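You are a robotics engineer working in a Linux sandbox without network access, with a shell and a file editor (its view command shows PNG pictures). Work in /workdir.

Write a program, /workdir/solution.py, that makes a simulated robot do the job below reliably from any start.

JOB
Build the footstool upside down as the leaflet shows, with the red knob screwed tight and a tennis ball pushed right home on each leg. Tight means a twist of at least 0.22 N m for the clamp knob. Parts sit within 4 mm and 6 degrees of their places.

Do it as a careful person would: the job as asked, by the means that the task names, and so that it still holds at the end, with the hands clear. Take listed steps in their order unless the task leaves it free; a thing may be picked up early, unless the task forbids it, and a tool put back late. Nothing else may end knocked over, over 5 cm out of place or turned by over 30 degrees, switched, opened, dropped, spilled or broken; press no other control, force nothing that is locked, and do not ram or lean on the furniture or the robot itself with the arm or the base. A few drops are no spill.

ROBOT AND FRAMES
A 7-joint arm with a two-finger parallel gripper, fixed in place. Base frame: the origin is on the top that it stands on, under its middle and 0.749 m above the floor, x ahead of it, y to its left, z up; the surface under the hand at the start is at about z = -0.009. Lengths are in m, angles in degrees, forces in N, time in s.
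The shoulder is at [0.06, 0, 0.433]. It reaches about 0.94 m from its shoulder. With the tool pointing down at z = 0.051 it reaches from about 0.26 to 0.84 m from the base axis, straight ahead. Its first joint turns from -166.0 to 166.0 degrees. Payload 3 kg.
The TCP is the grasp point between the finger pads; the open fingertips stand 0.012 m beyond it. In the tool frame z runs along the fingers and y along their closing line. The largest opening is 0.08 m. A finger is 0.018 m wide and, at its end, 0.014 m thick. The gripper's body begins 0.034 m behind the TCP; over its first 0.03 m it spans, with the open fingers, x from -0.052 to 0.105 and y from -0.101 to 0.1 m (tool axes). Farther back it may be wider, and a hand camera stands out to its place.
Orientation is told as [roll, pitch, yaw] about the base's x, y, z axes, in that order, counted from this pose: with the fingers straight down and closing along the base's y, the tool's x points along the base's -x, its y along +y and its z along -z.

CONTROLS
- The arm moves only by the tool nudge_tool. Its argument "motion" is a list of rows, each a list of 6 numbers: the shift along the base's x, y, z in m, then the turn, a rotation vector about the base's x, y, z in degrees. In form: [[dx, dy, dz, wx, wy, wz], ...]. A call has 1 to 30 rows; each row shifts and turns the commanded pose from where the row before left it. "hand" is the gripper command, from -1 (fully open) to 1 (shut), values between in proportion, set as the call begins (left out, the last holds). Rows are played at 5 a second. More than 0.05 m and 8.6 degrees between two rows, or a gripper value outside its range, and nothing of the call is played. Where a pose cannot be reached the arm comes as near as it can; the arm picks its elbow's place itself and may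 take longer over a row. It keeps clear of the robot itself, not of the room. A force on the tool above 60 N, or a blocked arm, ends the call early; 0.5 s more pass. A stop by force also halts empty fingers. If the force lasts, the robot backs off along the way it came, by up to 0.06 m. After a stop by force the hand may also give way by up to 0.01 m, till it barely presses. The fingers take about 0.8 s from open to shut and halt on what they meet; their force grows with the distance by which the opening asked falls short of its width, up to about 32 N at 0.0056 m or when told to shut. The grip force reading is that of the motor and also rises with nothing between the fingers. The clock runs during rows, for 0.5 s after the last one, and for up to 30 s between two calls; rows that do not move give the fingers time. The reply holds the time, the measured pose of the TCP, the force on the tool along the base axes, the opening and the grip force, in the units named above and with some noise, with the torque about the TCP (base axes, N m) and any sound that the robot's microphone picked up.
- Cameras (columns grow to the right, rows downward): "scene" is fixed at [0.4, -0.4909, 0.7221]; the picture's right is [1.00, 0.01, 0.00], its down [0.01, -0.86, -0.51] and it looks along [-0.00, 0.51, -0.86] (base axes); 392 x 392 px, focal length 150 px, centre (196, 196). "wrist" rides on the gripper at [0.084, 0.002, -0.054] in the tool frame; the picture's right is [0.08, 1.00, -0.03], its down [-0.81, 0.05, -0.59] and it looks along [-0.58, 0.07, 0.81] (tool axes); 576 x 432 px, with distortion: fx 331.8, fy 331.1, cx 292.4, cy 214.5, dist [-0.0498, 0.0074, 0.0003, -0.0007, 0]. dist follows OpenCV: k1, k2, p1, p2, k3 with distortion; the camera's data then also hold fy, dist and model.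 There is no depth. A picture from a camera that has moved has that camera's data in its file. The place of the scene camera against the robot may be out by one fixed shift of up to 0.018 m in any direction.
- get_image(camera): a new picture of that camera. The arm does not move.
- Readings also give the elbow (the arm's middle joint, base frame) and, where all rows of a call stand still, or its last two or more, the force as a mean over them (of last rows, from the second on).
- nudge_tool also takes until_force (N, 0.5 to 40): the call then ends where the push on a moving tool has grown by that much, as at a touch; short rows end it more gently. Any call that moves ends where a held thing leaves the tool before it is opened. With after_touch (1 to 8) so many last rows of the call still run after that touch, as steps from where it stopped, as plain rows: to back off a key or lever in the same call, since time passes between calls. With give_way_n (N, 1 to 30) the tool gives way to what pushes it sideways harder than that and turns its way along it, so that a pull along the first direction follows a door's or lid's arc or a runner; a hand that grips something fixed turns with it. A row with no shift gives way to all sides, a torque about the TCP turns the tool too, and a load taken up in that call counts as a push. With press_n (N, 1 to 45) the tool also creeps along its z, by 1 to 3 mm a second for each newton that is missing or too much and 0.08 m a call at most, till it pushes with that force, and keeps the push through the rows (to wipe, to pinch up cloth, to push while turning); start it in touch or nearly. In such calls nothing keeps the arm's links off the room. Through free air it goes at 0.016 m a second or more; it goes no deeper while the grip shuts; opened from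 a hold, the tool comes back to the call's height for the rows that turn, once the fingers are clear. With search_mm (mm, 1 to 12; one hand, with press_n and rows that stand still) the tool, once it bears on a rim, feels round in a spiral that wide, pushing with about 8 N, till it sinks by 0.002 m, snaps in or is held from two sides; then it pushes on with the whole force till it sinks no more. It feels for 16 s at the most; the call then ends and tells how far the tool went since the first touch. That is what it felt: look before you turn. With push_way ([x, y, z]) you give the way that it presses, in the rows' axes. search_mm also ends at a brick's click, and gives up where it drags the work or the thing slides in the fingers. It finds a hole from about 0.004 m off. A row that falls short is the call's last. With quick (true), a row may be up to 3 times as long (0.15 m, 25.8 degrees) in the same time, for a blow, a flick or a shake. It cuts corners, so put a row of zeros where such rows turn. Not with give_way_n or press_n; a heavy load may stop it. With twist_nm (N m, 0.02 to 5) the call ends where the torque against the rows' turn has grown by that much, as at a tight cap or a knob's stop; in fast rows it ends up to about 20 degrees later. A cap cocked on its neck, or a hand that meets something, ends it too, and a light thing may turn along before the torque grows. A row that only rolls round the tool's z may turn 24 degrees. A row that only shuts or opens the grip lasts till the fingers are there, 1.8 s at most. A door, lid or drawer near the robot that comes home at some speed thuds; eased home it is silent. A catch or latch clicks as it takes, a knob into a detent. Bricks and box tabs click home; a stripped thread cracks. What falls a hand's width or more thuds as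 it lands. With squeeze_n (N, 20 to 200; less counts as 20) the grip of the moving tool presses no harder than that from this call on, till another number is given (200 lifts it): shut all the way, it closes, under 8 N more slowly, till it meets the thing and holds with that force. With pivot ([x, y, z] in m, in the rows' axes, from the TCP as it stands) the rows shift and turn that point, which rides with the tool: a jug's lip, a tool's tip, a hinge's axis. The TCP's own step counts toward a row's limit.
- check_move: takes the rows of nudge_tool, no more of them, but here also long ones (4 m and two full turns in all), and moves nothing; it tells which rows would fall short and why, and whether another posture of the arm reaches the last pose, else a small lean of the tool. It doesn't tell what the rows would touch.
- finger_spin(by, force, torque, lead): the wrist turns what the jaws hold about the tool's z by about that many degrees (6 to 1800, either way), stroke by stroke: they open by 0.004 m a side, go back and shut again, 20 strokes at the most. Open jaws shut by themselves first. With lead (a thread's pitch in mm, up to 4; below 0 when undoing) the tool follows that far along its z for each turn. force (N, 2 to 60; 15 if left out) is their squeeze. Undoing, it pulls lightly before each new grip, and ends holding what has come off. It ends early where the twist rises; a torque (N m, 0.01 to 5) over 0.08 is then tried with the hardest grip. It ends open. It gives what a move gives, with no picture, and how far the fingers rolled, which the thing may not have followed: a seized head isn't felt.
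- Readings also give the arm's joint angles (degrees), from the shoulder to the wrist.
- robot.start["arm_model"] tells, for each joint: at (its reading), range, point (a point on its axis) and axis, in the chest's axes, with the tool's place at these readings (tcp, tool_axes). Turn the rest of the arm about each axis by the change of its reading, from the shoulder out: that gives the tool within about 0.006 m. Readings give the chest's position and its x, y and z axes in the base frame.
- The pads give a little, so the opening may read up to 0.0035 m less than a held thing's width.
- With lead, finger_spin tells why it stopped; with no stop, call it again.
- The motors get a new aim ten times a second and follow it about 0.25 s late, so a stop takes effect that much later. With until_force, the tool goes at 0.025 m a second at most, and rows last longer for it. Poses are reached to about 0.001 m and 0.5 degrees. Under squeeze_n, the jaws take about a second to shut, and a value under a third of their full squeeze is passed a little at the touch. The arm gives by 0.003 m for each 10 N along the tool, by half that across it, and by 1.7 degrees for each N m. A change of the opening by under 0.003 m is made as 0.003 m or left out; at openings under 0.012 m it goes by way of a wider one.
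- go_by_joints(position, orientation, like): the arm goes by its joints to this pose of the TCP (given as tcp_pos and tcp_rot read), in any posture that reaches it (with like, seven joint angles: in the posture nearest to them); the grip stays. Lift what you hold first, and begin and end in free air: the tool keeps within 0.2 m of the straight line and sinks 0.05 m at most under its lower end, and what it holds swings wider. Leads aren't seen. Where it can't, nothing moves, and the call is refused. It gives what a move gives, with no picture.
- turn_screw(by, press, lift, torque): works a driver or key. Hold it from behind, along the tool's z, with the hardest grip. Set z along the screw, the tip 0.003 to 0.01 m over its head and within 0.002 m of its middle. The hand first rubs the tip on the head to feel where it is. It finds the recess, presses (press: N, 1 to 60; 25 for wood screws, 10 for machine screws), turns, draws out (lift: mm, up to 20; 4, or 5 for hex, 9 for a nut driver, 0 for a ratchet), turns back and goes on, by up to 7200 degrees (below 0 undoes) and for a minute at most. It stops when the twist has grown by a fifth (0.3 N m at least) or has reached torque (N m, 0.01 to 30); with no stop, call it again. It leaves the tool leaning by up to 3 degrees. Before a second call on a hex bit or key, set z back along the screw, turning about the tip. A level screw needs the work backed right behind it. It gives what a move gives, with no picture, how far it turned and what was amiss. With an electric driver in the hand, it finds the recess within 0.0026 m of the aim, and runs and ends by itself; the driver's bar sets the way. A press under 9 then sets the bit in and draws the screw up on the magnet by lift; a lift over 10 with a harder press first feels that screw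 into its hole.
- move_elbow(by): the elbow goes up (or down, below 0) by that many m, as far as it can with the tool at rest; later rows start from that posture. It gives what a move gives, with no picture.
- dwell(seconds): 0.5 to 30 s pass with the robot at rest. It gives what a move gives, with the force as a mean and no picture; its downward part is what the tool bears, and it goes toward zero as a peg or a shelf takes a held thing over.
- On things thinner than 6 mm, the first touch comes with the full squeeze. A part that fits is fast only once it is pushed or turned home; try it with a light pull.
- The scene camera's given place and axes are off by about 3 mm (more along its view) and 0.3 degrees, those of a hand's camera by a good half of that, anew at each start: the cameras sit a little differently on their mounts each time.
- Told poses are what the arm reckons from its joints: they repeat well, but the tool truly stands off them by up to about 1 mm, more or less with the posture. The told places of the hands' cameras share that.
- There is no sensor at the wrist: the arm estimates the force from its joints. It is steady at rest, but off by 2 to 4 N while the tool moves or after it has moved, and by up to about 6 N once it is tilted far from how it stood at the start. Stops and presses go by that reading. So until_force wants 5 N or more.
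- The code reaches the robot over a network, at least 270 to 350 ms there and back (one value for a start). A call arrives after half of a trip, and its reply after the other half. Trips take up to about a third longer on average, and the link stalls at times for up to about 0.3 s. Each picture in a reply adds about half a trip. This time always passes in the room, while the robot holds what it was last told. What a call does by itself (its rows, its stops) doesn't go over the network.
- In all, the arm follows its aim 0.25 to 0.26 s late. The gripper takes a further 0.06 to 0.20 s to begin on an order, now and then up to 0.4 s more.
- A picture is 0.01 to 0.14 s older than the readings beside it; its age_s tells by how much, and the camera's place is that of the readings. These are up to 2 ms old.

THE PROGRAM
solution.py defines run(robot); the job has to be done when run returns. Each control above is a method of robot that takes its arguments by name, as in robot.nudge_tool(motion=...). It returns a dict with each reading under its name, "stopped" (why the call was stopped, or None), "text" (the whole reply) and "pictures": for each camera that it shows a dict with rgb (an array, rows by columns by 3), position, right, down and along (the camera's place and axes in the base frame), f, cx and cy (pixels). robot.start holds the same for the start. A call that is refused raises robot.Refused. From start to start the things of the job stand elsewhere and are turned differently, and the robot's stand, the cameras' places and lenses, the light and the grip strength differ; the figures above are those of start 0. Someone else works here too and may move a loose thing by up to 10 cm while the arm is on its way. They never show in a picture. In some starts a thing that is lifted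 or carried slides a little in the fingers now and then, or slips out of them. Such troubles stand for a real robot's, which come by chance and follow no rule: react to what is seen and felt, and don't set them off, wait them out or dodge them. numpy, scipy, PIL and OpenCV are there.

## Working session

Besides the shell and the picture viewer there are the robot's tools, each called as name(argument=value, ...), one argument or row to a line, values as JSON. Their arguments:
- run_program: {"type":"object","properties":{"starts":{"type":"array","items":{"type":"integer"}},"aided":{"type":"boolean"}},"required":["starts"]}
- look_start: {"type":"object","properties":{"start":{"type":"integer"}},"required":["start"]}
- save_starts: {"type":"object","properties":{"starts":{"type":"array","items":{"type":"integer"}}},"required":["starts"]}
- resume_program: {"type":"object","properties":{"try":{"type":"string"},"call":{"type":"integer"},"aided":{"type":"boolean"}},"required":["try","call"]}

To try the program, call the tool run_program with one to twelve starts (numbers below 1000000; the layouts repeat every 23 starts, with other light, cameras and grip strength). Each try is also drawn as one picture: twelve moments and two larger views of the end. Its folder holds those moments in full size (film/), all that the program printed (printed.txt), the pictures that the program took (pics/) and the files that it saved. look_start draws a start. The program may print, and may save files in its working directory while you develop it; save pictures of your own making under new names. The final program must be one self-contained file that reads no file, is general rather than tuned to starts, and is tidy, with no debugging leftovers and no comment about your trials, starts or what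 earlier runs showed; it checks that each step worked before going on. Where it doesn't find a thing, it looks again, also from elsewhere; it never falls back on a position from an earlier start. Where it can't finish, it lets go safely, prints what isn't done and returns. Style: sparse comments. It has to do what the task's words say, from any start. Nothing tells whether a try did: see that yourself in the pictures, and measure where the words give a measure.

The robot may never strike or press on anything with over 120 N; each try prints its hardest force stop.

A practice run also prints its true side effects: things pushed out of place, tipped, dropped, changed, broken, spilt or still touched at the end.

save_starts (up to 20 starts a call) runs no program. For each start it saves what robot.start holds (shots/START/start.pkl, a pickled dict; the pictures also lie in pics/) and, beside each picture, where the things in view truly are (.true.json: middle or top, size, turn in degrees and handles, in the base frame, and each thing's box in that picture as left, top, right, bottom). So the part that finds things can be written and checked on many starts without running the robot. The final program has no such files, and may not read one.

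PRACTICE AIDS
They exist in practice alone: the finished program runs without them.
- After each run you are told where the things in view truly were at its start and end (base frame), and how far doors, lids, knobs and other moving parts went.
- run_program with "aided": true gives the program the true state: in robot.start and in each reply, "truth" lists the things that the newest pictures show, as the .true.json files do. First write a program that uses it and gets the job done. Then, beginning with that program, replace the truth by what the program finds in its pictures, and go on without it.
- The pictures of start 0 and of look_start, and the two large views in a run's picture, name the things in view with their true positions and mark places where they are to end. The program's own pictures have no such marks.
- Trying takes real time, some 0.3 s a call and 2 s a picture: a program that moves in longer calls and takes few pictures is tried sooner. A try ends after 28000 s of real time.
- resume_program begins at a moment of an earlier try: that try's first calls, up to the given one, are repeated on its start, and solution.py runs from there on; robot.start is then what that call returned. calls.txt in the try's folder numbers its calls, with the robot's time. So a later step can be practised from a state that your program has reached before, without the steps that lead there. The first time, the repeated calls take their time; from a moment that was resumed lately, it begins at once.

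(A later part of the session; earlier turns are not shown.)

```bash
cd /workdir/dev && cat src/6_job.py
```

```text
# ---------------------------------------------------------------- the job

STEPS = [('leg', i) for i in range(4)] + [('brace', 0), ('knob', 0)] + [('ball', i) for i in range(4)]
LEG_TOP = SOCKET_FLOOR + LEG_LENGTH
# Heights on the stool: where a part ends, where it begins to go on, and how far it slides on freely.
HOME = {'leg': SOCKET_FLOOR, 'brace': 0.105, 'knob': 0.12, 'ball': LEG_TOP - 0.024}
ENTRY = {'leg': SOCKET_RIM, 'brace': LEG_TOP, 'knob': ROD_TOP, 'ball': LEG_TOP + BALL_MIDDLE}
REST = dict(HOME, knob=0.127)
SLACK = {'leg': 0.022, 'brace': 0.012, 'knob': 0.0028, 'ball': 0.043}
PROUD = {'leg': 0.004, 'brace': 0.006, 'knob': 0.013, 'ball': 0.05}
HOVER = {'leg': 0.05, 'brace': 0.03, 'knob': 0.03, 'ball': 0.03}
SQUEEZE = {'leg': 36, 'brace': 36, 'knob': 24, 'ball': 20}
GRIP_HEIGHT = {'leg': 0.128, 'brace': 0.012, 'knob': 0.02, 'ball': 0.0}
GRIP_WIDTH = {'leg': 0.018, 'brace': 0.04, 'knob': 0.031, 'ball': 0.06}
OPENING = {kind: width + 0.02 for kind, width in GRIP_WIDTH.items()}


def between_pads(thing):
    """Shutting fingers centre a part and set it square to their closing line."""
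    if thing.kind == 'ball':
        return replace(thing, p=thing.p * [1, 0, 1])
    grip, rot = thing.p - dot(thing.p, thing.axis) * thing.axis, swing(thing.axis, unit(thing.axis * [1, 0, 1]))
    return thing.moved(rot, grip * [1, 0, 1] - rot @ grip)


class Job:
    def __init__(self, robot):
        self.arm = Arm(robot)
        self.seat = self.leaflet = None
        self.loose = []
        self.holders = []
        self.clearings = []  # flat spots from which a part has been taken
        self.misses = []  # place and closing line of grips that came to nothing
        self.placed = []  # steps whose part is on the stool
        self.done = []  # steps whose part is also fast
        self.held = None  # in the tool frame
        self.setbacks = 0  # in the present step

    # ---- what is where

    @property
    def table(self):
        return self.seat.p[2] if self.seat else 0.0

    def goal(self, kind, index, height=None):
        spot = SOCKETS[index] * (kind in ('leg', 'ball'))
        return replace(self.seat, kind=kind, p=self.seat.place(spot + UP * (HOME[kind] if height is None else height)))

    def fixtures(self):
        return [t for t in (self.seat, self.leaflet) if t] + [self.goal(*step) for step in self.placed]

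    def missing(self, kind):
        return sum(step[0] == kind and step not in self.placed for step in STEPS)

    def obstacles(self, floor=0.0, but=None):
        floor = self.table + floor if self.leaflet else LEAFLET[2] + 0.02
        things = [t for t in self.fixtures() + self.loose + self.holders if t is not but]
        return STAND + [ground(floor)] + [distance for t in things for distance in solids(t)]

    def in_hand(self):
        return self.held.moved(self.arm.tool, self.arm.tcp)

    def shape(self):
        """The hand as it is now, with room for a held leg to slide down."""
        held = [self.held] if self.held else []
        return hand_shape(self.arm.gap, *held, *[replace(t, p=t.p - 0.02 * t.axis) for t in held if t.kind == 'leg'])

    def lose(self, thing, why):
        below = at_height(thing.middle, self.table + BALL_MIDDLE * (thing.kind == 'ball'))
        self.loose.insert(0, Thing(thing.kind, below))
        raise Setback(f'the {thing.kind} {why}')

    def check_grip(self):
        gone = 'left the tool' in str(self.arm.reply['stopped'])
        if self.held and (gone or self.arm.gap < 0.55 * GRIP_WIDTH[self.held.kind]):
            thing, self.held = self.in_hand(), None
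            step = STEPS[len(self.done)]
            if apart(thing.p, self.goal(*step).p) > 0.015:
                self.lose(thing, 'slipped out of the fingers')
            self.placed.append(step)
            raise Setback(f'the {thing.kind} slipped out of the fingers above its place')

    def travel(self, q):
        for _ in range(3):
            if abs(self.arm.q[2]) > 80:  # straight moves near the base swing the elbow far out
                self.arm.call('move_elbow', self.arm.aim, by=0.3)
            stops = route(self.arm.q, q, self.shape(), self.obstacles(0.015))
            if stops:
                break
            self.arm.rise(0.06, step=0.01)
        else:
            raise Setback('there is no clear way')
        for stop in stops:
            stopped = self.arm.glide(stop) if self.held else self.arm.go(stop)
            self.check_grip()
            if stopped:
                raise Setback('the arm met something on its way')

    # ---- looking

    def look(self, point, distance=0.3, earlier=()):
        """A view of the point along a free line of sight, at an angle to the earlier views."""
        yaws, pitches = combinations(np.arange(0, 360, 15), np.arange(-40, 51, 10))
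        tools = attitude(yaws, pitches)
        sights = tools @ self.arm.sight
        places = point - distance * sights - tools @ self.arm.camera
        cost, q = postures(places[:, None], tools, self.shape(), self.obstacles(), self.arm.q, room=0.015)
        cost += np.abs(pitches) / 10 + np.abs(between(sights, -UP) - 30) / 10
        cost += 300 * np.maximum(self.table + 0.2 - places[:, 2], 0)
        cost += min(self.setbacks, 3) * np.cos(np.radians(yaws + 137 * self.setbacks))  # another side for each new try
        for view in earlier:
            cost += np.maximum(36 + 8 * len(earlier) - between(sights, unit(point - view.eye)), 0) / 2
        lines = point - sights[:, None] * np.linspace(0.04, distance, 14)[:, None]
        for obstacle in self.obstacles(-1):
            if obstacle(point) > 0.02:
                cost += 8 * (obstacle(lines).min(1) < 0.02)
        if not np.isfinite(cost.min()):
            raise Setback('there is no place to look from')
        self.travel(q[cost.argmin()])
        return self.arm.view()

    def look_round(self, point, distance=0.3, count=2):
        views = []
        for _ in range(count):
            views.append(self.look(point, distance, views))
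        return views

    def sweep(self, offset=0):
        """Pictures of everything within reach, from high above."""
        views = []
        for azimuth in np.linspace(-100, 100, 6)[::1 if self.arm.q[0] < 0 else -1] - offset:
            for q in ([azimuth, -28, 0, 122, 0, 100, 0], [azimuth * 0.85, -15, 0, 115, 0, 115, 0]):
                self.travel(np.array(q, float))
                views.append(self.arm.view())
        return views

    def take_stock(self, views, centre, radius, kinds=tuple(HOME), anyhow=None):
        """Brings the list of loose parts up to date and returns those that the views show."""
        seen = []
        for kind in filter(self.missing, kinds):
            found = detect(kind, views, centre, radius, self.table, self.seat.scale, self.fixtures(), kind == anyhow)
            found = found[:self.missing(kind)]
            if kind == anyhow == 'ball':
                found = [with_hole(t, views, self.fixtures() + [f for f in found if f is not t]) for t in found]
            unseen = [t for t in self.loose if t.kind == kind and all(apart(t.middle, f.middle) > 0.02 for f in found)]
            unseen.sort(key=lambda t: (t.support == 0, -apart(t.p, centre)))
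            self.loose = [t for t in self.loose if t.kind != kind] + (found + unseen)[:self.missing(kind)]
            seen += found
        return seen

    def calibrate(self, seat, views, height=0.01):
        self.arm.mount[:] = 0
        return fit(seat, views, leeway(height=height, yaw=5, scale=0.03), reach=0.01, calibrate=True)

    def survey(self):
        self.seat = self.leaflet = None
        self.arm.move(at_height(self.arm.tcp, max(self.arm.tcp[2], 0.43)), step=0.04)
        views = []
        for offset in (0, 20):
            views += self.sweep(offset)
            guesses = candidates('seat', views, SHOULDER + [0.2, 0, 0], 0.9, 0.0, 1.0)[:4]
            seat = best(self.calibrate(guess, views) for guess in guesses)
            if seat and seat.support > SURE['seat']:
                self.seat = self.calibrate(seat, views)
                balls = [t.p for t in self.take_stock(views, self.seat.p, 0.55, ('leg', 'ball')) if t.kind == 'ball']
                if balls:
                    break
        else:
            raise Setback('the seat or the balls are nowhere to be seen')
        views += self.look_round(np.median(balls, 0), 0.65)
        self.leaflet = find_leaflet(views, self.seat, np.median(balls, 0))
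        self.gauge(views)
        self.holders = [Thing('cup' if t.kind == 'leg' else 'peg', at_height(t.p, self.table + TRAY_FLOOR))
                        for t in self.take_stock(views, self.seat.p, 0.55) if t.kind in ('leg', 'ball')]

    def above(self, point, rise, yaws=range(0, 360, 15)):
        """Takes the empty hand, as upright as it gets, to a place from where it can sink to the point."""
        yaws, pitches = combinations(yaws, [0, 5, -5, 10, -10, 20, -20, 30, 40])
        tools = self.seat.rot @ attitude(yaws, pitches)
        ways = np.tile([point + rise * UP, point], (len(tools), 1, 1))
        cost, q = postures(ways, tools, self.shape(), self.obstacles(), self.arm.q)
        cost += np.abs(pitches) / 3
        if not np.isfinite(cost.min()):
            raise Setback('the hand cannot get above the work')
        self.travel(q[cost.argmin()])
        self.arm.settle(ways[0, 0], tools[cost.argmin()])

    def gauge(self, views):
        """Measures the seat, and with it the camera's mount, in pictures with the wrist turned."""
        arm = self.arm
        self.above(self.seat.place(UP * (ROD_TOP + 0.03)), 0.04)
        upright, close = arm.q.copy(), []
        for roll in (100, -45, -190):
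            q = np.append(upright[:6], roll)
            if clearance(q, hand_shape(WIDE), self.obstacles()) > 0.01:
                self.travel(q)
                close.append(arm.view())
        self.seat = self.calibrate(self.seat, views + close)

    def track_seat(self, view):
        """Follows the seat in a new picture and tells whether that shows it."""
        screens = self.fixtures() + [self.in_hand()] if self.held else self.fixtures()
        for yaw in (0, -5, -10, -15, 5, -20, -25):
            seat = fit(replace(self.seat, rot=self.seat.rot @ turn(2, yaw)), [view], leeway(0.003, yaw=2), screens)
            if seat.support > 0.7 and len(view.outline(seat, screens)[0]) > 30:
                self.seat = seat
                return True
        return False

    def find_seat(self):
        """Looks for the seat round its last place; its sockets keep their numbers."""
        views = []
        for distance in (0.4, 0.45, 0.55, 0.6):
            views.append(self.look(self.seat.middle, distance, views))
            fits = []
            for guess in [self.seat] + candidates('seat', views, self.seat.p, 0.2, self.table, self.seat.scale)[:3]:
                quarters = np.round(heading(guess.rot[:, 0] @ self.seat.rot) / 90)
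                guess = replace(guess, rot=guess.rot @ turn(2, -90 * quarters))
                rot = guess.rot @ self.seat.rot.T
                built = [self.goal(*step).moved(rot, guess.p - rot @ self.seat.p) for step in self.placed]
                fits.append(fit(guess, views, leeway(yaw=5), built, reach=0.008))
            seat = best(fits)
            if len(views) > 1 and seat.support > 0.55:
                self.seat = seat
                return
        raise Setback('the seat is not to be seen')

    def find(self, kind):
        """A loose part of that kind as it lies now, and the views that show it. One that got lost comes first."""
        parts = [t for t in self.loose if t.kind == kind]
        parts.sort(key=lambda t: (t.support > 0, apart(t.p, SHOULDER) + len(self.missed(t))))
        place = parts[0].middle if parts else self.seat.middle

        def search(views, centre, radius):
            found = self.take_stock(views, centre, radius + 0.09 * (kind == 'brace'), anyhow=kind)
            found = [t for t in found if t.kind == kind and all(apart(t.middle, p.middle) > 0.015 for p in parts[1:])]
            return sorted(found, key=lambda t: apart(t.middle, centre))

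        for distance, count, radius in ((0.3, 2, 0.14), (0.45, 3, 0.3), (None, None, 0.75)):
            views = self.look_round(place, distance, count) if distance else self.sweep()
            for thing in search(views, place, radius)[:2]:
                if count == 2 and thing.tilt < 5 and apart(thing.middle, place) < 0.05:
                    return thing, views
                closer = self.look_round(thing.middle, 0.28, 3) + views[:count or 0]
                for confirmed in search(closer, thing.middle, 0.14):
                    return confirmed, closer
        self.loose = [t for t in self.loose if t not in parts[:1]]
        raise Setback(f'the {kind} is nowhere to be seen')

    def inspect(self, kind, index):
        """How far a part stands above its place on the stool. If it is not there, it counts as loose again."""
        for thorough in (False, True):
            views = self.look_round(self.goal(kind, index).middle, 0.3, 3) if thorough else [self.arm.view()]
            if not any(map(self.track_seat, views)):
                self.find_seat()
            goal = self.goal(kind, index)
            others = [self.seat] + [self.goal(*s) for s in self.placed if s not in ((kind, index), ('brace', 0))]
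            freedom = leeway(0.001, 0.004, lean=1.5 * (kind == 'leg'), yaw=kind == 'brace')
            guesses = [replace(goal, p=goal.p + rise * UP) for rise in np.arange(0, PROUD[kind], 0.012)]
            seen = best(fit(guess, views, freedom, others, 0.008) for guess in (guesses if thorough else guesses[:1]))
            rise = seen.p[2] - goal.p[2]
            sure = seen.support > 0.45 if thorough else seen.support > 0.65 and apart(seen.p, goal.p) < 0.003
            if sure and -0.005 < rise < PROUD[kind]:
                return rise
        self.placed.remove((kind, index))
        return self.lose(goal, 'is not in its place')

    # ---- taking a part

    def missed(self, thing):
        return [line for place, line in self.misses if apart(place, thing.middle) < 0.01]

    def plan_placing(self, held, index):
        """Cost and posture for holding a part above its entry, from where it can sink to its place."""
        kind = held.kind
        goal = self.goal(kind, index, 0.0)
        tools = goal.rot @ turn(2, np.arange(0, 360, 90 if kind == 'brace' else 10)) @ held.rot.T
        heights = np.linspace(ENTRY[kind] + HOVER[kind], REST[kind], 3)
        ways = goal.place(np.outer(heights, UP)) - (tools @ held.p)[:, None]
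        cost, q = postures(ways, tools, hand_shape(OPENING[kind]), self.obstacles(), self.arm.q)
        return cost.min(), q[cost.argmin()]

    def grips(self, thing, short):
        """TCP places and tool axes with which the fingers get round a part."""
        kind, lying = thing.kind, thing.tilt > 15
        frame, yaws, pitches = turn(2, heading(outward(thing.p))), np.arange(0, 360, 15), np.arange(-160, 161, 10)
< truncated lines 287-319 >
...  i = cost.argmin()
                if judged[i]:
                    return q[i], tcp[i], tools[i]
                alike = ~judged & (between(axes, axes[i]) < 2)
                cost[alike] += min(self.plan_placing(thing.moved(tools[i].T, -tcp[i] @ tools[i]), index)[0], 50)
                judged |= alike
        self.misses.append((thing.middle, UP))
        if apart(thing.p, SHOULDER) > 0.8:
            self.draw_tray(thing)
        raise Setback(f'the {kind} cannot be gripped where it is')

    def drag(self, grip, shift):
        """Slides what it finds at that grip point over the table."""
        arm = self.arm
        self.above(grip, 0.08)
        arm.open(0.055)
        arm.move(grip, step=0.005, until_force=8)
        arm.shut(20)
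        caught = arm.gap > 0.008
        if caught:
            arm.move(arm.tcp + shift, step=0.003)
        arm.open(0.055)
        arm.rise(0.08)
        return caught

    def draw_tray(self, thing):
        """Draws the tray of a part that is out of reach a little nearer, by an empty peg."""
        near = [t for t in self.holders + self.loose if apart(t.p, thing.p) < 0.2]
        shift = -0.025 * outward(thing.p)
        for peg in sorted(near, key=lambda t: apart(t.p, SHOULDER)):
            empty = peg.kind == 'peg' and all(apart(peg.p, t.p) > 0.04 for t in self.loose)
            if empty and self.drag(peg.p + UP * (FINGERTIP + 0.003), shift):
                for t in near:
                    t.p = t.p + shift
                return

    def make_room(self):
        """Slides the seat a little outward if the arm cannot stand upright over its middle."""
        shift = min(0.325 - apart(self.seat.p, SHOULDER), 0.04) * outward(self.seat.p)
        if dot(shift, outward(self.seat.p)) > 0.01:
            socket = max(self.seat.place(SOCKETS + UP * (SOCKET_RIM - 0.01)), key=lambda p: apart(p, SHOULDER))
            if self.drag(socket, shift):
                self.seat = replace(self.seat, p=self.seat.p + shift)
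            self.find_seat()
            if apart(self.seat.p, SHOULDER) < 0.305:
                raise Setback('the seat is still too near')

    def fetch(self, kind, index):
        """Picks up a part of that kind and returns it as it lay."""
        arm = self.arm
        arm.open(WIDE)
        thing, views = self.find(kind)
        q, tcp, tool = self.plan_grip(thing, index)
        self.misses.append((thing.middle, tool[:, 1]))
        arm.open(OPENING[kind])
        self.travel(q)
        others = [t for t in self.fixtures() + self.loose + self.holders if t is not thing]
        lean = 3 * (kind != 'ball') if thing.tilt > 5 else 1.5 * (kind == 'leg')
        views.append(arm.view())
        fine = fit(thing, views, leeway(0.005, 0.002, lean, yaw=3 if kind == 'brace' else lean), others)
        if fit(fine, views[-1:], leeway(0.0007, 0.0007), others, reach=0.002).support < 0.4:
            raise Setback(f'the {kind} has been moved')
        tcp = fine.place((tcp - thing.p) @ thing.rot / thing.scale)
        if kind == 'brace':
            tool = fine.rot @ thing.rot.T @ tool
        ahead = tool[:, 2]
        arm.settle(tcp - ahead * dot(tcp - arm.tcp, ahead), tool)
        arm.move(tcp + 0.002 * (kind == 'brace') * ahead, tool, step=0.004, until_force=8)
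        if dot(tcp - arm.tcp, ahead) > {'leg': 0.012, 'ball': 0.009}.get(kind, 0.006):
            raise Setback(f'something is in the way of the fingers at the {kind}')
        arm.shut(SQUEEZE[kind])
        if abs(arm.gap - GRIP_WIDTH[kind] * thing.scale) > 0.004:
            arm.open(OPENING[kind])
            raise Setback(f'the fingers missed the {kind}')
        self.loose.remove(thing)
        self.misses.pop()
        if kind in ('brace', 'knob') and thing.tilt < 3 and thing.p[2] < self.table + 2 * TRAY_FLOOR:
            self.clearings.append(thing.p)
        self.held = between_pads(fine.moved(arm.tool.T, -arm.tcp @ arm.tool))
        self.lift()
        return fine

    def lift(self):
        """Lifts the gripped part. If the jaws close up meanwhile it is sliding out, and is set back at once."""
        arm, gap = self.arm, self.arm.gap
        arm.rise(0.065, step=0.01)
        self.check_grip()
        if arm.gap < 0.97 * gap:
            arm.rise(-0.065, step=0.005, until_force=6)
            thing = self.in_hand()
            self.let_go()
            self.lose(thing, 'was sliding out of the fingers')

    def put_down(self):
        """Sets the held part down on a clear spot, as nearly upright as the hand allows."""
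        arm, held = self.arm, self.held
        spots = self.seat.place(circle(0.085, SEAT_TOP, 4)) if held.kind == 'leg' else np.array(self.clearings)
        if not len(spots):
            spots = at_height(arm.tcp, self.table)[None]
        which, yaws, pitches = combinations(np.arange(len(spots)), np.arange(0, 360, 20), np.arange(-100, 91, 10))
        tools = attitude(yaws, pitches + np.degrees(np.arctan2(held.axis[0], -held.axis[2])) % 10)
        tcp = spots[which] - tools @ held.middle
        tcp[:, 2] = spots[which, 2] + depth(np.vstack([held.hull, fingertips(arm.gap)]), tools)
        ok = body_clearance(tcp, tools, [ground(self.table + 0.008)]) > 0
        tcp, tools = tcp[ok], tools[ok]
        ways = np.stack([tcp + 0.05 * UP, tcp + 0.004 * UP, tcp - 0.05 * tools[:, :, 2]], 1)
        cost, q = postures(ways, tools, hand_shape(OPENING[held.kind], held), self.obstacles(-0.02), arm.q)
        i = np.argmin(cost + between(tools @ held.axis, UP) + 100 * (apart(tcp, SHOULDER) - 0.5) ** 2)
        if not np.isfinite(cost[i]):
            raise Setback(f'there is no room to set the {held.kind} down')
        self.travel(q[i])
        arm.move(tcp[i] - 0.008 * UP, tools[i], step=0.0025, until_force=6)
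        self.check_grip()
        self.loose.insert(0, replace(self.in_hand(), support=0.0))
        self.let_go()
        arm.move(ways[i, 2], step=0.01)

    # ---- fitting a part

    def bring(self, index):
        for trusting in (False, True):
            cost, q = self.plan_placing(self.held, index)
            if not np.isfinite(cost):
                raise Setback(f'the {self.held.kind} cannot be brought to its place')
            self.travel(q)
            before = self.seat
            if not self.track_seat(self.arm.view()) and not trusting:
                self.find_seat()
            elif apart(before.p, self.seat.p) < 0.01:
                return

    def line_up(self, index, offset):
        """Holds the part upright just above its entry, shifted across and along the closing line."""
        arm, thing = self.arm, self.in_hand()
        goal = self.goal(thing.kind, index, ENTRY[thing.kind] + HOVER[thing.kind] - 0.015)
        tool = swing(thing.axis, UP) @ arm.tool
        if thing.kind == 'brace':
            tool = turn(2, 45 - (heading(thing.rot[:, 0] @ goal.rot) + 45) % 90) @ tool
        tcp = goal.p - tool @ self.held.p + np.dot(offset, [np.cross(tool[:, 1], UP), tool[:, 1]])
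        if tcp[2] > arm.tcp[2]:
            arm.rise(tcp[2] - arm.tcp[2] + 0.003, step=0.01)
        arm.settle(tcp, tool)
        self.check_grip()

    def sink(self, index):
        """Lowers the part till it bears on something and tells whether that is where it should."""
        arm, kind = self.arm, self.held.kind

        def short():
            self.check_grip()
            return self.in_hand().p[2] - self.goal(kind, index, REST[kind]).p[2]

        for _ in range(5):
            before = short()
            if not arm.rise(-before - 0.008, step=0.0025, until_force=8) and short() < -0.0065:
                raise Setback(f'the {kind} found nothing to bear on')
            if short() > SLACK[kind]:
                arm.press(12)
            if not SLACK[kind] < short() < before - 0.002:
                break
        return short() <= SLACK[kind]

    def sound(self, index):
        """Feels how far the held leg has slid down, by standing it beside its socket."""
        arm, floor = self.arm, self.goal('leg', index).p[2]
        self.line_up(index, (0, np.copysign(0.034, dot(self.seat.p - arm.tcp, arm.tool[:, 1]))))
        arm.rise(floor - self.in_hand().p[2], step=0.0025, until_force=6)
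        self.check_grip()
        self.held.p += (floor - self.in_hand().p[2]) * UP @ arm.tool

    def let_go(self):
        self.arm.open(OPENING[self.held.kind])
        self.held = None

    def withdraw(self):
        self.arm.move(at_height(self.arm.tcp, max(self.table + 0.25, self.arm.tcp[2] + 0.03)))

    def insert(self, kind, index):
        """Takes a part, turning it upright first if need be, and slides it to its place."""
        for _ in range(4):
            lying = not self.held and self.fetch(kind, index).tilt > 15
            if not (lying and kind == 'knob') and np.isfinite(self.plan_placing(self.held, index)[0]):
                break
            self.put_down()
        else:
            raise Setback(f'the {kind} cannot be turned upright')
        self.bring(index)
        self.arm.snapped = False
        offsets = [(0, 0), (4, 0), (-4, 0), (0, 3), (0, -3), (8, 0), (-8, 0), (12, 0), (-12, 0), (16, 0), (-16, 0)]
        for count, offset in enumerate({'leg': offsets[:1] + offsets, 'knob': offsets[:5]}.get(kind, offsets[:7])):
            if (kind, count) == ('leg', 1):
                self.sound(index)
            self.line_up(index, np.array(offset) / 1000)
            if self.sink(index):
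                self.let_go()
                self.placed.append((kind, index))
                self.withdraw()
                return
        self.line_up(index, (0, 0))
        self.put_down()
        raise Setback(f'the {kind} did not go on')

    def spin_knob(self):
        """Runs the knob down by its top, where the hand can turn above the legs."""
        arm = self.arm
        height = UP * (self.seat.scale * LEG_TOP - PALM + 0.003)
        arm.open(OPENING['knob'])
        self.above(self.seat.p + height, 0.06)
        for _ in range(6):
            arm.settle(self.seat.p + height, swing(arm.tool[:, 2], -UP) @ arm.tool)
            stopped = arm.call('finger_spin', arm.aim, by=540, force=20, torque=0.2, lead=0.1)
            if stopped or not self.track_seat(arm.view()):
                break
        arm.open(OPENING['knob'])
        self.withdraw()

    def tighten(self, squeeze, least):
        """Short strokes between the legs, till two of them have taken a twist of `least`."""
        arm, twists = self.arm, []
        yaw = 90 * round((heading(outward(self.seat.p) @ self.seat.rot) + 45) / 90) + 12
        self.above(self.seat.place(UP * (LEG_TOP - PALM + 0.01)), 0.03, [yaw])
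        for _ in range(7):
            arm.settle(self.goal('knob', 0).place(UP * GRIP_HEIGHT['knob']), self.seat.rot @ attitude(yaw, 0))
            twists.append(self.stroke(squeeze))
            tight = sum(twist > least for twist in twists) == 2
            free = len(twists) > 2 and max(twists) < 0.12
            if tight or free or not self.track_seat(arm.view()):
                break
        self.withdraw()
        return tight

    def stroke(self, squeeze):
        """Turns the knob a little, pressing down so that the seat stays, and returns the twist that this took."""
        arm, twists, idle = self.arm, [], self.arm.twist
        stopped = arm.shut(squeeze)
        while not stopped and len(twists) < 8 and abs(arm.gap - GRIP_WIDTH['knob']) < 0.005:
            stopped = arm.call('nudge_tool', arm.aim, motion=[[0, 0, 0, 0, 0, -3]], press_n=8)
            twists.append(arm.twist)
        arm.open(OPENING['knob'])
        if len(twists) < 8:
            raise Setback('the fingers have no steady hold on the knob')
        return np.mean(twists[1:]) - (idle + arm.twist) / 2

    def screw_knob(self):
        """A hard grip on the stiff stool makes the arm shudder, so the squeeze grows only as needed."""
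        for squeeze, least in ((30, 0.32), (32, 0.31), (35, 0.3), (38, 0.28), (38, 0.26), (38, 0.24)):
            self.spin_knob()
            if self.inspect('knob', 0) < 0.004 and self.tighten(squeeze, least):
                return
        raise Setback('the knob does not get tight')

    def press_ball(self, index):
        """Pushes on the ball with shut fingers, harder and harder, till it snaps home."""
        arm = self.arm
        top = self.goal('ball', index).place(UP * BALL_RADIUS)
        arm.shut(20)
        if between(arm.tool[:, 2], -UP) > 5 or apart(arm.tcp, top) > 0.02:
            self.above(top + FINGERTIP * UP, 0.06)
        corner = np.array([np.clip(-0.05 * arm.tool[2, 0], -0.008, 0.008), 0, FINGERTIP])
        tcp = top - arm.tool @ corner
        arm.settle(at_height(tcp, arm.tcp[2]), arm.tool)
        arm.move(tcp - 0.004 * UP, step=0.004, until_force=8)
        for push in [0.001] + [0.006] * 12:
            if arm.load > (15 if arm.snapped else 50) or arm.rise(-min(push, (56 - arm.load) / 3500), step=0.003):
                break
        self.withdraw()
        if self.inspect('ball', index) > 0.003 and not arm.snapped:
            raise Setback('the ball is not home')

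    def fit_part(self, kind, index):
        if (kind, index) not in self.placed:
            self.insert(kind, index)
        self.inspect(kind, index)
        if kind == 'knob':
            self.screw_knob()
        if kind == 'ball':
            self.press_ball(index)
        self.done.append((kind, index))

    # ---- the whole job

    def persist(self, tries, action, *arguments):
        """Tries an action again after each setback and tells whether it worked in the end."""
        self.setbacks = 0
        while self.setbacks < tries:
            try:
                action(*arguments)
                return True
            except (Setback, ValueError) as setback:
                self.setbacks += 1
                print(f'Setback: {setback}.')
                with suppress(Setback):
                    self.back_off()
        return False

    def back_off(self):
        arm = self.arm
        if self.held:
            self.withdraw()
            self.check_grip()
        else:
            arm.move(arm.tcp + 0.06 * unit(0.3 * UP - arm.tool[:, 2]))

    def stand_clear(self):
        if self.held:
            with suppress(Setback):
                self.put_down()
        if self.held:
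            self.arm.move(at_height(self.arm.tcp, self.table), step=0.01, until_force=6)
            self.let_go()
        self.withdraw()

    def build(self):
        if self.persist(3, self.survey):
            self.persist(2, self.make_room)
            for step in STEPS:
                if not self.persist(8, self.fit_part, *step):
                    break
        self.persist(2, self.stand_clear)
        left = [f'{kind} {index + 1}' if kind in ('leg', 'ball') else kind for kind, index in STEPS[len(self.done):]]
        print(f'Not done: {", ".join(left)}.' if left else 'The footstool is built.')


def run(robot):
    Job(robot).build()
```

```bash
cd /workdir/dev && sed -n 283,325p src/6_job.py; cat src/4_search.py; cat src/2_parts.py
```

```text
    def grips(self, thing, short):
        """TCP places and tool axes with which the fingers get round a part."""
        kind, lying = thing.kind, thing.tilt > 15
        frame, yaws, pitches = turn(2, heading(outward(thing.p))), np.arange(0, 360, 15), np.arange(-160, 161, 10)
        heights = [GRIP_HEIGHT[kind]]
        if kind == 'brace':
            frame, yaws, pitches = thing.rot, np.arange(0, 360, 90), np.arange(-12, 13, 3)
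        elif lying and kind != 'ball':
            frame = swing(UP, thing.axis) @ turn(2, heading(thing.axis))
            heights = [0.135, 0.115, 0.095] if kind == 'leg' else [0.013]
        heights, yaws, pitches = combinations(heights, yaws, pitches)
        tools = frame @ attitude(yaws, pitches)
        tcp = thing.place(np.outer(heights, UP)) + short * unit(SHOULDER - thing.p)
        tcp -= 0.002 * (kind == 'ball') * tools[:, :, 2]
        lowest = thing.hull[:, 2].min() + depth(fingertips(OPENING[kind]), tools)
        lift = np.maximum(lowest - tcp[:, 2], 0) * (kind != 'brace')
        tcp[:, 2] += lift
        ok = (lift < 0.007) & (between(tools[:, :, 2], -UP) < 66)
        ok &= np.abs(tools[:, :, 1] @ thing.axis) < 0.85
        ok &= body_clearance(tcp, tools, [ground(self.table + 0.008), *solids(thing)]) > 0
        return tcp[ok], tools[ok]

    def plan_grip(self, thing, index):
        """Posture before the approach, TCP place and tool axes of the best grip."""
        kind = thing.kind
        for short in (0, 0.005, 0.009):
            tcp, tools = self.grips(thing, short)
            back = tools[:, :, 2] * (0.08 if kind == 'ball' else 0.06)
            ways = np.stack([tcp - back, tcp - back / 2, tcp, tcp + 0.06 * UP], 1)
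            cost, q = postures(ways, tools, hand_shape(OPENING[kind]), self.obstacles(-0.02, thing), self.arm.q)
            axes = thing.axis @ tools
            cost += between(axes, -UP) * np.where(axes[:, 0] < 0, 0.5, 0.3) * (3 if kind == 'brace' else 1)
            cost += 200 * np.abs(tools[:, 2, 1]) ** 3
            cost += sum(8 * (tools[:, :, 1] @ line) ** 2 for line in self.missed(thing))
            judged = np.zeros(len(cost), bool)
            while np.isfinite(cost).any():
                i = cost.argmin()
                if judged[i]:
                    return q[i], tcp[i], tools[i]
                alike = ~judged & (between(axes, axes[i]) < 2)
                cost[alike] += min(self.plan_placing(thing.moved(tools[i].T, -tcp[i] @ tools[i]), index)[0], 50)
                judged |= alike
        self.misses.append((thing.middle, UP))
# ---------------------------------------------------------------- finding things

GRID = 0.004


def contrast(kind, views, places, probes):
    """Mean cue step from the inner to the outer probe points round each place, over the views that show them."""
    total, count = np.zeros(len(places)), np.zeros(len(places))
    for view, batch in product(views, batches(np.arange(len(places)), 10000)):
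        shown = batch[~view.nearest(view.blind, view.pixels(places[batch]))]
        if not len(shown):
            continue
        here = places[shown, None]
        inner, outer = (view.pixels(here + offsets) for offsets in probes(unit(here - view.eye)))
        valid = ~(view.nearest(view.blind, inner) | view.nearest(view.blind, outer))
        step = view.nearest(view.cues[kind], inner) - view.nearest(view.cues[kind], outer)
        total[shown] += np.mean(np.clip(step.astype(float), -1, 1) * valid, 1)
        count[shown] += np.mean(valid, 1)
    return total / (count + 0.06 * len(views))


def average(cue, views, points, least=1, screens=()):
    """Mean of cue(view) over the last axis of points and over the views that show them."""
    total = count = 0
    for view in views:
        uv = view.pixels(points)
        shown = ~view.nearest(view.screened(screens), uv)
        total, count = total + np.sum(view.nearest(cue(view), uv) * shown, -1), count + np.sum(shown, -1)
    return total / np.maximum(count, least)


def flat_probes(inner, outer):
    return lambda sight: (circle(inner, count=8), circle(outer, count=8))


def round_probes(inner, outer):
    def probes(sight):
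        side = unit(np.cross(sight, [1.0, 0.0, 0.0]))
        ring = circle(1, count=10)
        ring = ring[:, :1] * side + ring[:, 1:2] * np.cross(sight, side)
        return inner * ring, outer * ring
    return probes


def rod_probes(axis):
    def probes(sight):
        side = unit(np.cross(sight, axis))
        stations = np.linspace(-0.045, 0.07, 6)[:, None] * axis
        beyond = stations[-1] + 0.018 * np.cross(side, sight)
        return (np.vstack([stations, stations, stations[-1], stations[-1]]),
                np.concatenate([stations + 0.017 * side, stations - 0.017 * side, beyond, beyond], 1))
    return probes


PROBES = {'seat': flat_probes(0.02, 0.034), 'brace': flat_probes(0.0135, 0.023), 'leg': rod_probes(UP),
          'knob': round_probes(0.009, 0.024), 'ball': round_probes(0.022, 0.038)}


def patch(centre, radius, z, step=GRID):
    steps = np.arange(-radius, radius + step / 2, step)
    return block(centre[0] + steps, centre[1] + steps, [z]), len(steps)


def peaks(score, places, spacing, count, least):
    score, found = score.copy(), []
    while len(found) < count and score.max() > least:
        found.append(score.argmax())
        score[apart(places, places[found[-1]]) < spacing] = -1
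    return found


def candidates(kind, views, centre, radius, floor, scale):
    """Likely poses of upright things of a kind that stand at about that height, best first."""
    height = {'seat': SOCKET_FLOOR, 'brace': 0.008, 'leg': LEG_LENGTH / 2, 'knob': 0.015, 'ball': BALL_MIDDLE}[kind]
    places, side = patch(centre, radius, floor + height * scale)
    score = contrast(kind, views, places, PROBES[kind])
    yaw = np.zeros(len(places))
    if kind in ('seat', 'brace'):
        rings, score = score.reshape(side, side), np.zeros(len(places))
        for angle in range(0, 90, 3):
            shifts = np.round(-scale * SOCKETS @ turn(2, -angle) / GRID).astype(int)[:, :2]
            corners = np.array([np.roll(rings, shift, (0, 1)).ravel() for shift in shifts])
            square = (corners.min(0) + corners.mean(0)) / 2
            yaw[square > score] = angle
            score = np.maximum(score, square)
    feet = places if kind == 'ball' else places - UP * height * scale
    return [Thing(kind, feet[i], turn(2, yaw[i]), scale, score[i]) for i in peaks(score, places, 0.024, 14, 0.3)]


def find_leaflet(views, seat, balls):
    """The leaflet faces the balls and the seat; it is known by its colourless paper against the table."""
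    edge = np.vstack([block(np.linspace(-0.8, 0.8, 8), [-1], [0]), block([-0.8, 0, 0.8], [1], [0]),
                      block([-1, 1], [-0.7, 0, 0.7], [0]), block([-1, 1], [-0.5], [0.3]), block([-1, 1], [0], [0.6])])
    rims = edge * LEAFLET + np.array([-0.015, 0.02])[:, None, None] * np.trunc(edge)
    face = np.vstack([block(np.linspace(-0.7, 0.7, 5), [1.6 * z - 1], [z]) for z in (0.25, 0.5, 0.75)]) * LEAFLET

    def likeliest(centre, radius, step, yaw):
        rot = turn(2, yaw)
        places = patch(centre, radius, seat.p[2], step)[0]
        to_seat, to_balls = (seat.p - places) @ rot, (balls - places) @ rot
        places = places[(np.abs(to_seat[:, 1] + 0.25) < 0.13) & (apart(to_balls, [0, -0.27, 0]) < 0.13)]
        if not len(places):
            return Thing('leaflet', centre)
        score = contrast('leaflet', views, places, lambda sight: rims @ rot.T)
        score *= np.minimum(average(lambda view: view.cues['print'], views, places[:, None] + face @ rot.T), 0.7) ** 2
        return Thing('leaflet', places[score.argmax()], rot, support=score.max())

    rough = best(likeliest(balls, 0.4, 0.014, yaw) for yaw in range(0, 360, 6))
    return best(likeliest(rough.p, 0.02, 0.005, heading(rough.rot[:, 0]) + yaw) for yaw in range(-6, 7, 2))


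SURE = {'seat': 0.8, 'leg': 0.65, 'brace': 0.7, 'knob': 0.75, 'ball': 0.65}
COLOUR = {'leg': lambda view: view.cues['leg'] > -8.8,
          'knob': lambda view: view.cues['knob'] + view.cues['glare'] / 2 > 1.2,
          'ball': lambda view: view.cues['felt'] + view.cues['glare'] > 1.2}


def coloured(thing, views, screens):
    """Share of the thing's middle, over two or more views, that has the colour of its kind."""
    if thing.kind not in COLOUR:
        return 1.0
    a, b, radius = RODS[thing.kind][0]
    points = thing.place(np.linspace(a, b, 12) + circle(radius * (0.33 if thing.kind == 'leg' else 0.6), count=12))
    return average(COLOUR[thing.kind], views, points, 2 * len(points), screens)


def tumbled(kind, views, centre, radius, table, scale):
    """Likely poses of things of a kind that lie anyhow."""
    places = np.vstack([patch(centre, radius, table + z, 0.005)[0] for z in np.arange(0.01, 0.07, 0.008)])
    if kind == 'brace':
        rings = places[peaks(contrast(kind, views, places, PROBES[kind]), places, 0.024, 14, 0.25)]
        a, b, c = (rings[i] for i in combinations(*[np.arange(len(rings))] * 3))
        normals = unit(np.cross(b - a, c - b))
        sides = np.array([norm(b - a), norm(c - b), norm(c - a) / np.sqrt(2)]) - scale * norm(SOCKETS[0] - SOCKETS[1])
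        squares = np.flatnonzero((np.abs(sides).max(0) < 0.01) & (normals[:, 2] > 0.7))
        rots = np.stack([unit(b - a), np.cross(normals, unit(b - a)), normals], -1)
        return [Thing(kind, (a[i] + c[i]) / 2 - 0.007 * normals[i], rots[i], scale) for i in squares]
    places = np.vstack([p[average(COLOUR[kind], views, p[:, None], 2) > 0.6] for p in batches(places, 100000)])
    if not len(places):
        return []
    if kind == 'leg':
        axes = np.vstack([circle(np.cos(a), np.sin(a), 30)[:15] for a in (0, 0.22, -0.22)])
        scores = np.array([contrast(kind, views, places, rod_probes(axis)) for axis in axes])
        poses = [(places[i], sign * axes[scores[:, i].argmax()])
                 for i in peaks(scores.max(0), places, 0.012, 24, 0.25) for sign in (1, -1)]
    else:
        poses = [(places[i], axis) for i in peaks(contrast(kind, views, places, PROBES[kind]), places, 0.03, 5, 0.3)
                 for axis in (sphere(16) if kind == 'knob' else [UP])]
    return [Thing(kind, p - scale * MIDDLE[kind] * axis, swing(UP, axis), scale) for p, axis in poses]


def bore_shown(knob, views):
    """Near 1 if the dark bore shows where the knob's underside faces a camera, near -1 if it does not."""
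    votes = []
    for view in views:
        if dot(unit(knob.p - view.eye), knob.axis) > 0.5:
            bore, rim = (view.nearest(view.rgb[..., 0], view.pixels(knob.place(circle(r)))) for r in (0.002, 0.007))
            votes.append(1 if bore.min() < 0.6 * np.median(rim) else -1)
    return sum(votes) / max(len(votes), 1)


def with_hole(ball, views, others):
    """Turns the ball's pose till its seam and its hole lie where the pictures show them."""
    skin, bare, dark, seam = sphere(6000), [], [], []
    for view in views:
        points = ball.p + ball.scale * BALL_RADIUS * skin
        uv = view.pixels(points)
        shown = (dot(skin, unit(view.eye - points)) > 0.4) & ~view.nearest(view.screened(others), uv)
        if shown.sum() > 100:
            colour = view.nearest(view.rgb, uv[shown])
            plain = view.nearest(cv2.medianBlur(view.rgb.astype('u1'), 9), uv[shown])
            bare.append(skin[shown][::8])
            dark.append((colour[:, 1] < 0.35 * np.percentile(colour[:, 1], 70))[::8])
            seam.append(skin[shown][np.argsort((plain[:, 2] + 30.0) / (colour[:, 2] + 30))[:shown.sum() // 20]])
    if not seam:
        return ball
    bare, dark, seam = np.vstack(bare), np.concatenate(dark), np.vstack(seam)

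    def match(rots, width):
        x, y, z = np.moveaxis(seam @ rots, -1, 0)
        on_seam = np.exp(-((x * y + 0.067 * z - 0.217 * z ** 3) / width) ** 2).sum(1)
        return on_seam + (rots[:, :, 2] @ bare.T < -0.93) @ (4.0 * dark - 2)

    rots = (swing(UP, sphere(500))[:, None] @ turn(2, np.arange(0, 180, 10))).reshape(-1, 3, 3)
    for width in (0.1, 0.05, 0.03):
        score = np.concatenate([match(batch, width) for batch in batches(rots, 500)])
        ball = replace(ball, rot=rots[score.argmax()])
        rots = rotation(block(*[np.linspace(-width, width, 7)] * 3)) @ ball.rot
    return ball if ball.tilt > 10 else replace(ball, rot=np.eye(3))


def detect(kind, views, centre, radius, table, scale, known=(), anyhow=False):
    """The things of a kind round that place, other than the known ones, surest first."""
    guesses = [(guess, leeway(height=0.002, yaw=5 * (kind == 'brace')), 0.05)
               for floor in [0.75 * TRAY_FLOOR] + [SEAT_TOP] * anyhow
               for guess in candidates(kind, views, centre, radius, table + floor, scale)]
    if anyhow:
        freedom = leeway(height=0.01, lean=20 * (kind != 'ball'), yaw=20 * (kind != 'ball'))
        guesses += [(guess, freedom, 0.0) for guess in tumbled(kind, views, centre, radius, table, scale)]
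    fits = []
    for guess, freedom, favour in guesses:
        if coloured(guess, views, known) > 0.5:
            cups = [Thing('cup', guess.p)] * (kind == 'leg' and favour > 0)
            thing = fit(guess, views, freedom, [*known, *cups], reach=0.006 if kind == 'knob' else 0.01)
            fits.append((thing.support + favour + (kind == 'knob' and 0.2 * bore_shown(thing, views)), thing))
    found = []
    for _, thing in sorted(fits, key=lambda pair: -pair[0]):
        taken = any(distance(thing.middle) < RODS[kind][0][2] / 2
                    for other in (*known, *found) for distance in solids(other))
        if thing.support > SURE[kind] and coloured(thing, views, known) > 0.6 and not taken:
            found.append(thing)
    return found
# ---------------------------------------------------------------- the parts, at scale 1, from the middle of their feet

SOCKETS = circle(0.0884, count=4, start=45)
SEAT_RADIUS, SEAT_TOP, SOCKET_FLOOR, SOCKET_RIM, ROD_TOP = 0.13, 0.02, 0.023, 0.053, 0.132
LEG_LENGTH, LEG_SHOULDER = 0.154, 0.082
BRACE_HEIGHT = 0.015
KNOB_HEIGHT = 0.022
BALL_RADIUS, BALL_MIDDLE = 0.0312, 0.0285
TRAY_FLOOR = 0.004
HOLDERS = {'cup': (0.024, 0.018), 'peg': (0.016, 0.008)}  # height and radius; legs and balls come in these
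LEAFLET = np.array([0.203, 0.093, 0.256])  # half width, half depth, height; it leans back toward +y


def lathe(*profile):
    return np.vstack([circle(radius, z) for radius, z in profile])


def block(xs, ys, zs):
    return np.stack(combinations(xs, ys, zs), -1)


def brace_pieces():
    section = block([0.01, 0.017], [0], [0.008])
    ring = [np.vstack([section @ turn(2, a + step).T for step in (0, 10, 20)]) for a in range(0, 360, 20)]
    arm = block([0, 0.075], [-0.0085, 0.0085], [0.0065])
    return ([lathe((0.012, 0.007), (0.012, BRACE_HEIGHT))] + [arm @ turn(2, heading(s)).T for s in SOCKETS]
            + [piece + s for s in SOCKETS for piece in ring])


# Each outline is that of a union of convex pieces. The seat is known by its sockets' flanges.
PIECES = {
    'seat': [circle(0.026, SOCKET_FLOOR) + s for s in SOCKETS],
    'leg': [lathe((0.0108, 0), (0.0118, 0.002), (0.0118, LEG_SHOULDER)),
            lathe((0.009, LEG_SHOULDER), (0.009, 0.1503), (0.0065, LEG_LENGTH))],
    'brace': brace_pieces(),
    'knob': [lathe((0.0164, 0.006), (0.0164, 0.019), (0.013, KNOB_HEIGHT)), lathe((0.008, 0), (0.008, 0.006))],
    'ball': [lathe(*[(BALL_RADIUS * np.sin(a), BALL_RADIUS * np.cos(a)) for a in np.linspace(0, np.pi, 25)])],
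}
# Pieces that hide what is behind them, but give no clear outline.
SCREENS = {
    'cup': [lathe((0.016, 0), (0.016, 0.024))],
    'seat': [lathe((0.016, SEAT_TOP), (0.016, SOCKET_RIM)) + s for s in SOCKETS]
    + [lathe((0.004, SEAT_TOP), (0.004, ROD_TOP))],
}
# Round-ended rods (from, to, radius) that cover a part as an obstacle.
RODS = {
    'seat': [(s + UP * SEAT_TOP, s + UP * 0.042, 0.018) for s in SOCKETS] + [(UP * SEAT_TOP, UP * 0.128, 0.005)],
    'leg': [(UP * 0.01, UP * 0.144, 0.011)],
    'brace': [(1.06 * s + UP * 0.006, -1.06 * s + UP * 0.006, 0.011) for s in SOCKETS[:2]],
    'knob': [(UP * 0.012, UP * 0.012, 0.017)],
    'ball': [(UP * 0, UP * 0, 0.032)],
}
MIDDLE = {'seat': SEAT_TOP, 'leg': LEG_LENGTH / 2, 'brace': BRACE_HEIGHT / 2, 'knob': KNOB_HEIGHT / 2, 'ball': 0.0}


@dataclass(eq=False)
class Thing:
    """A part's pose. A ball counts from its centre, with its hole toward -z."""
    kind: str
    p: np.ndarray
    rot: np.ndarray = field(default_factory=lambda: np.eye(3))
    scale: float = 1.0
    support: float = 0.0

    def place(self, points):
        return self.p + self.scale * np.asarray(points) @ self.rot.T

    @property
    def axis(self):
        return self.rot[:, 2]

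    @property
    def tilt(self):
        return between(self.axis, UP)

    @property
    def middle(self):
        return self.place(UP * MIDDLE[self.kind])

    @property
    def hull(self):
        return self.place(np.vstack([*PIECES[self.kind], np.zeros(3)]))

    def moved(self, rot, shift):
        return replace(self, p=rot @ self.p + shift, rot=rot @ self.rot)

    def varied(self, change):
        return replace(self, p=self.p + change[:3], rot=rotation(change[3:6]) @ self.rot, scale=self.scale + change[6])


def best(things):
    return max(things, key=lambda thing: thing.support, default=None)
```

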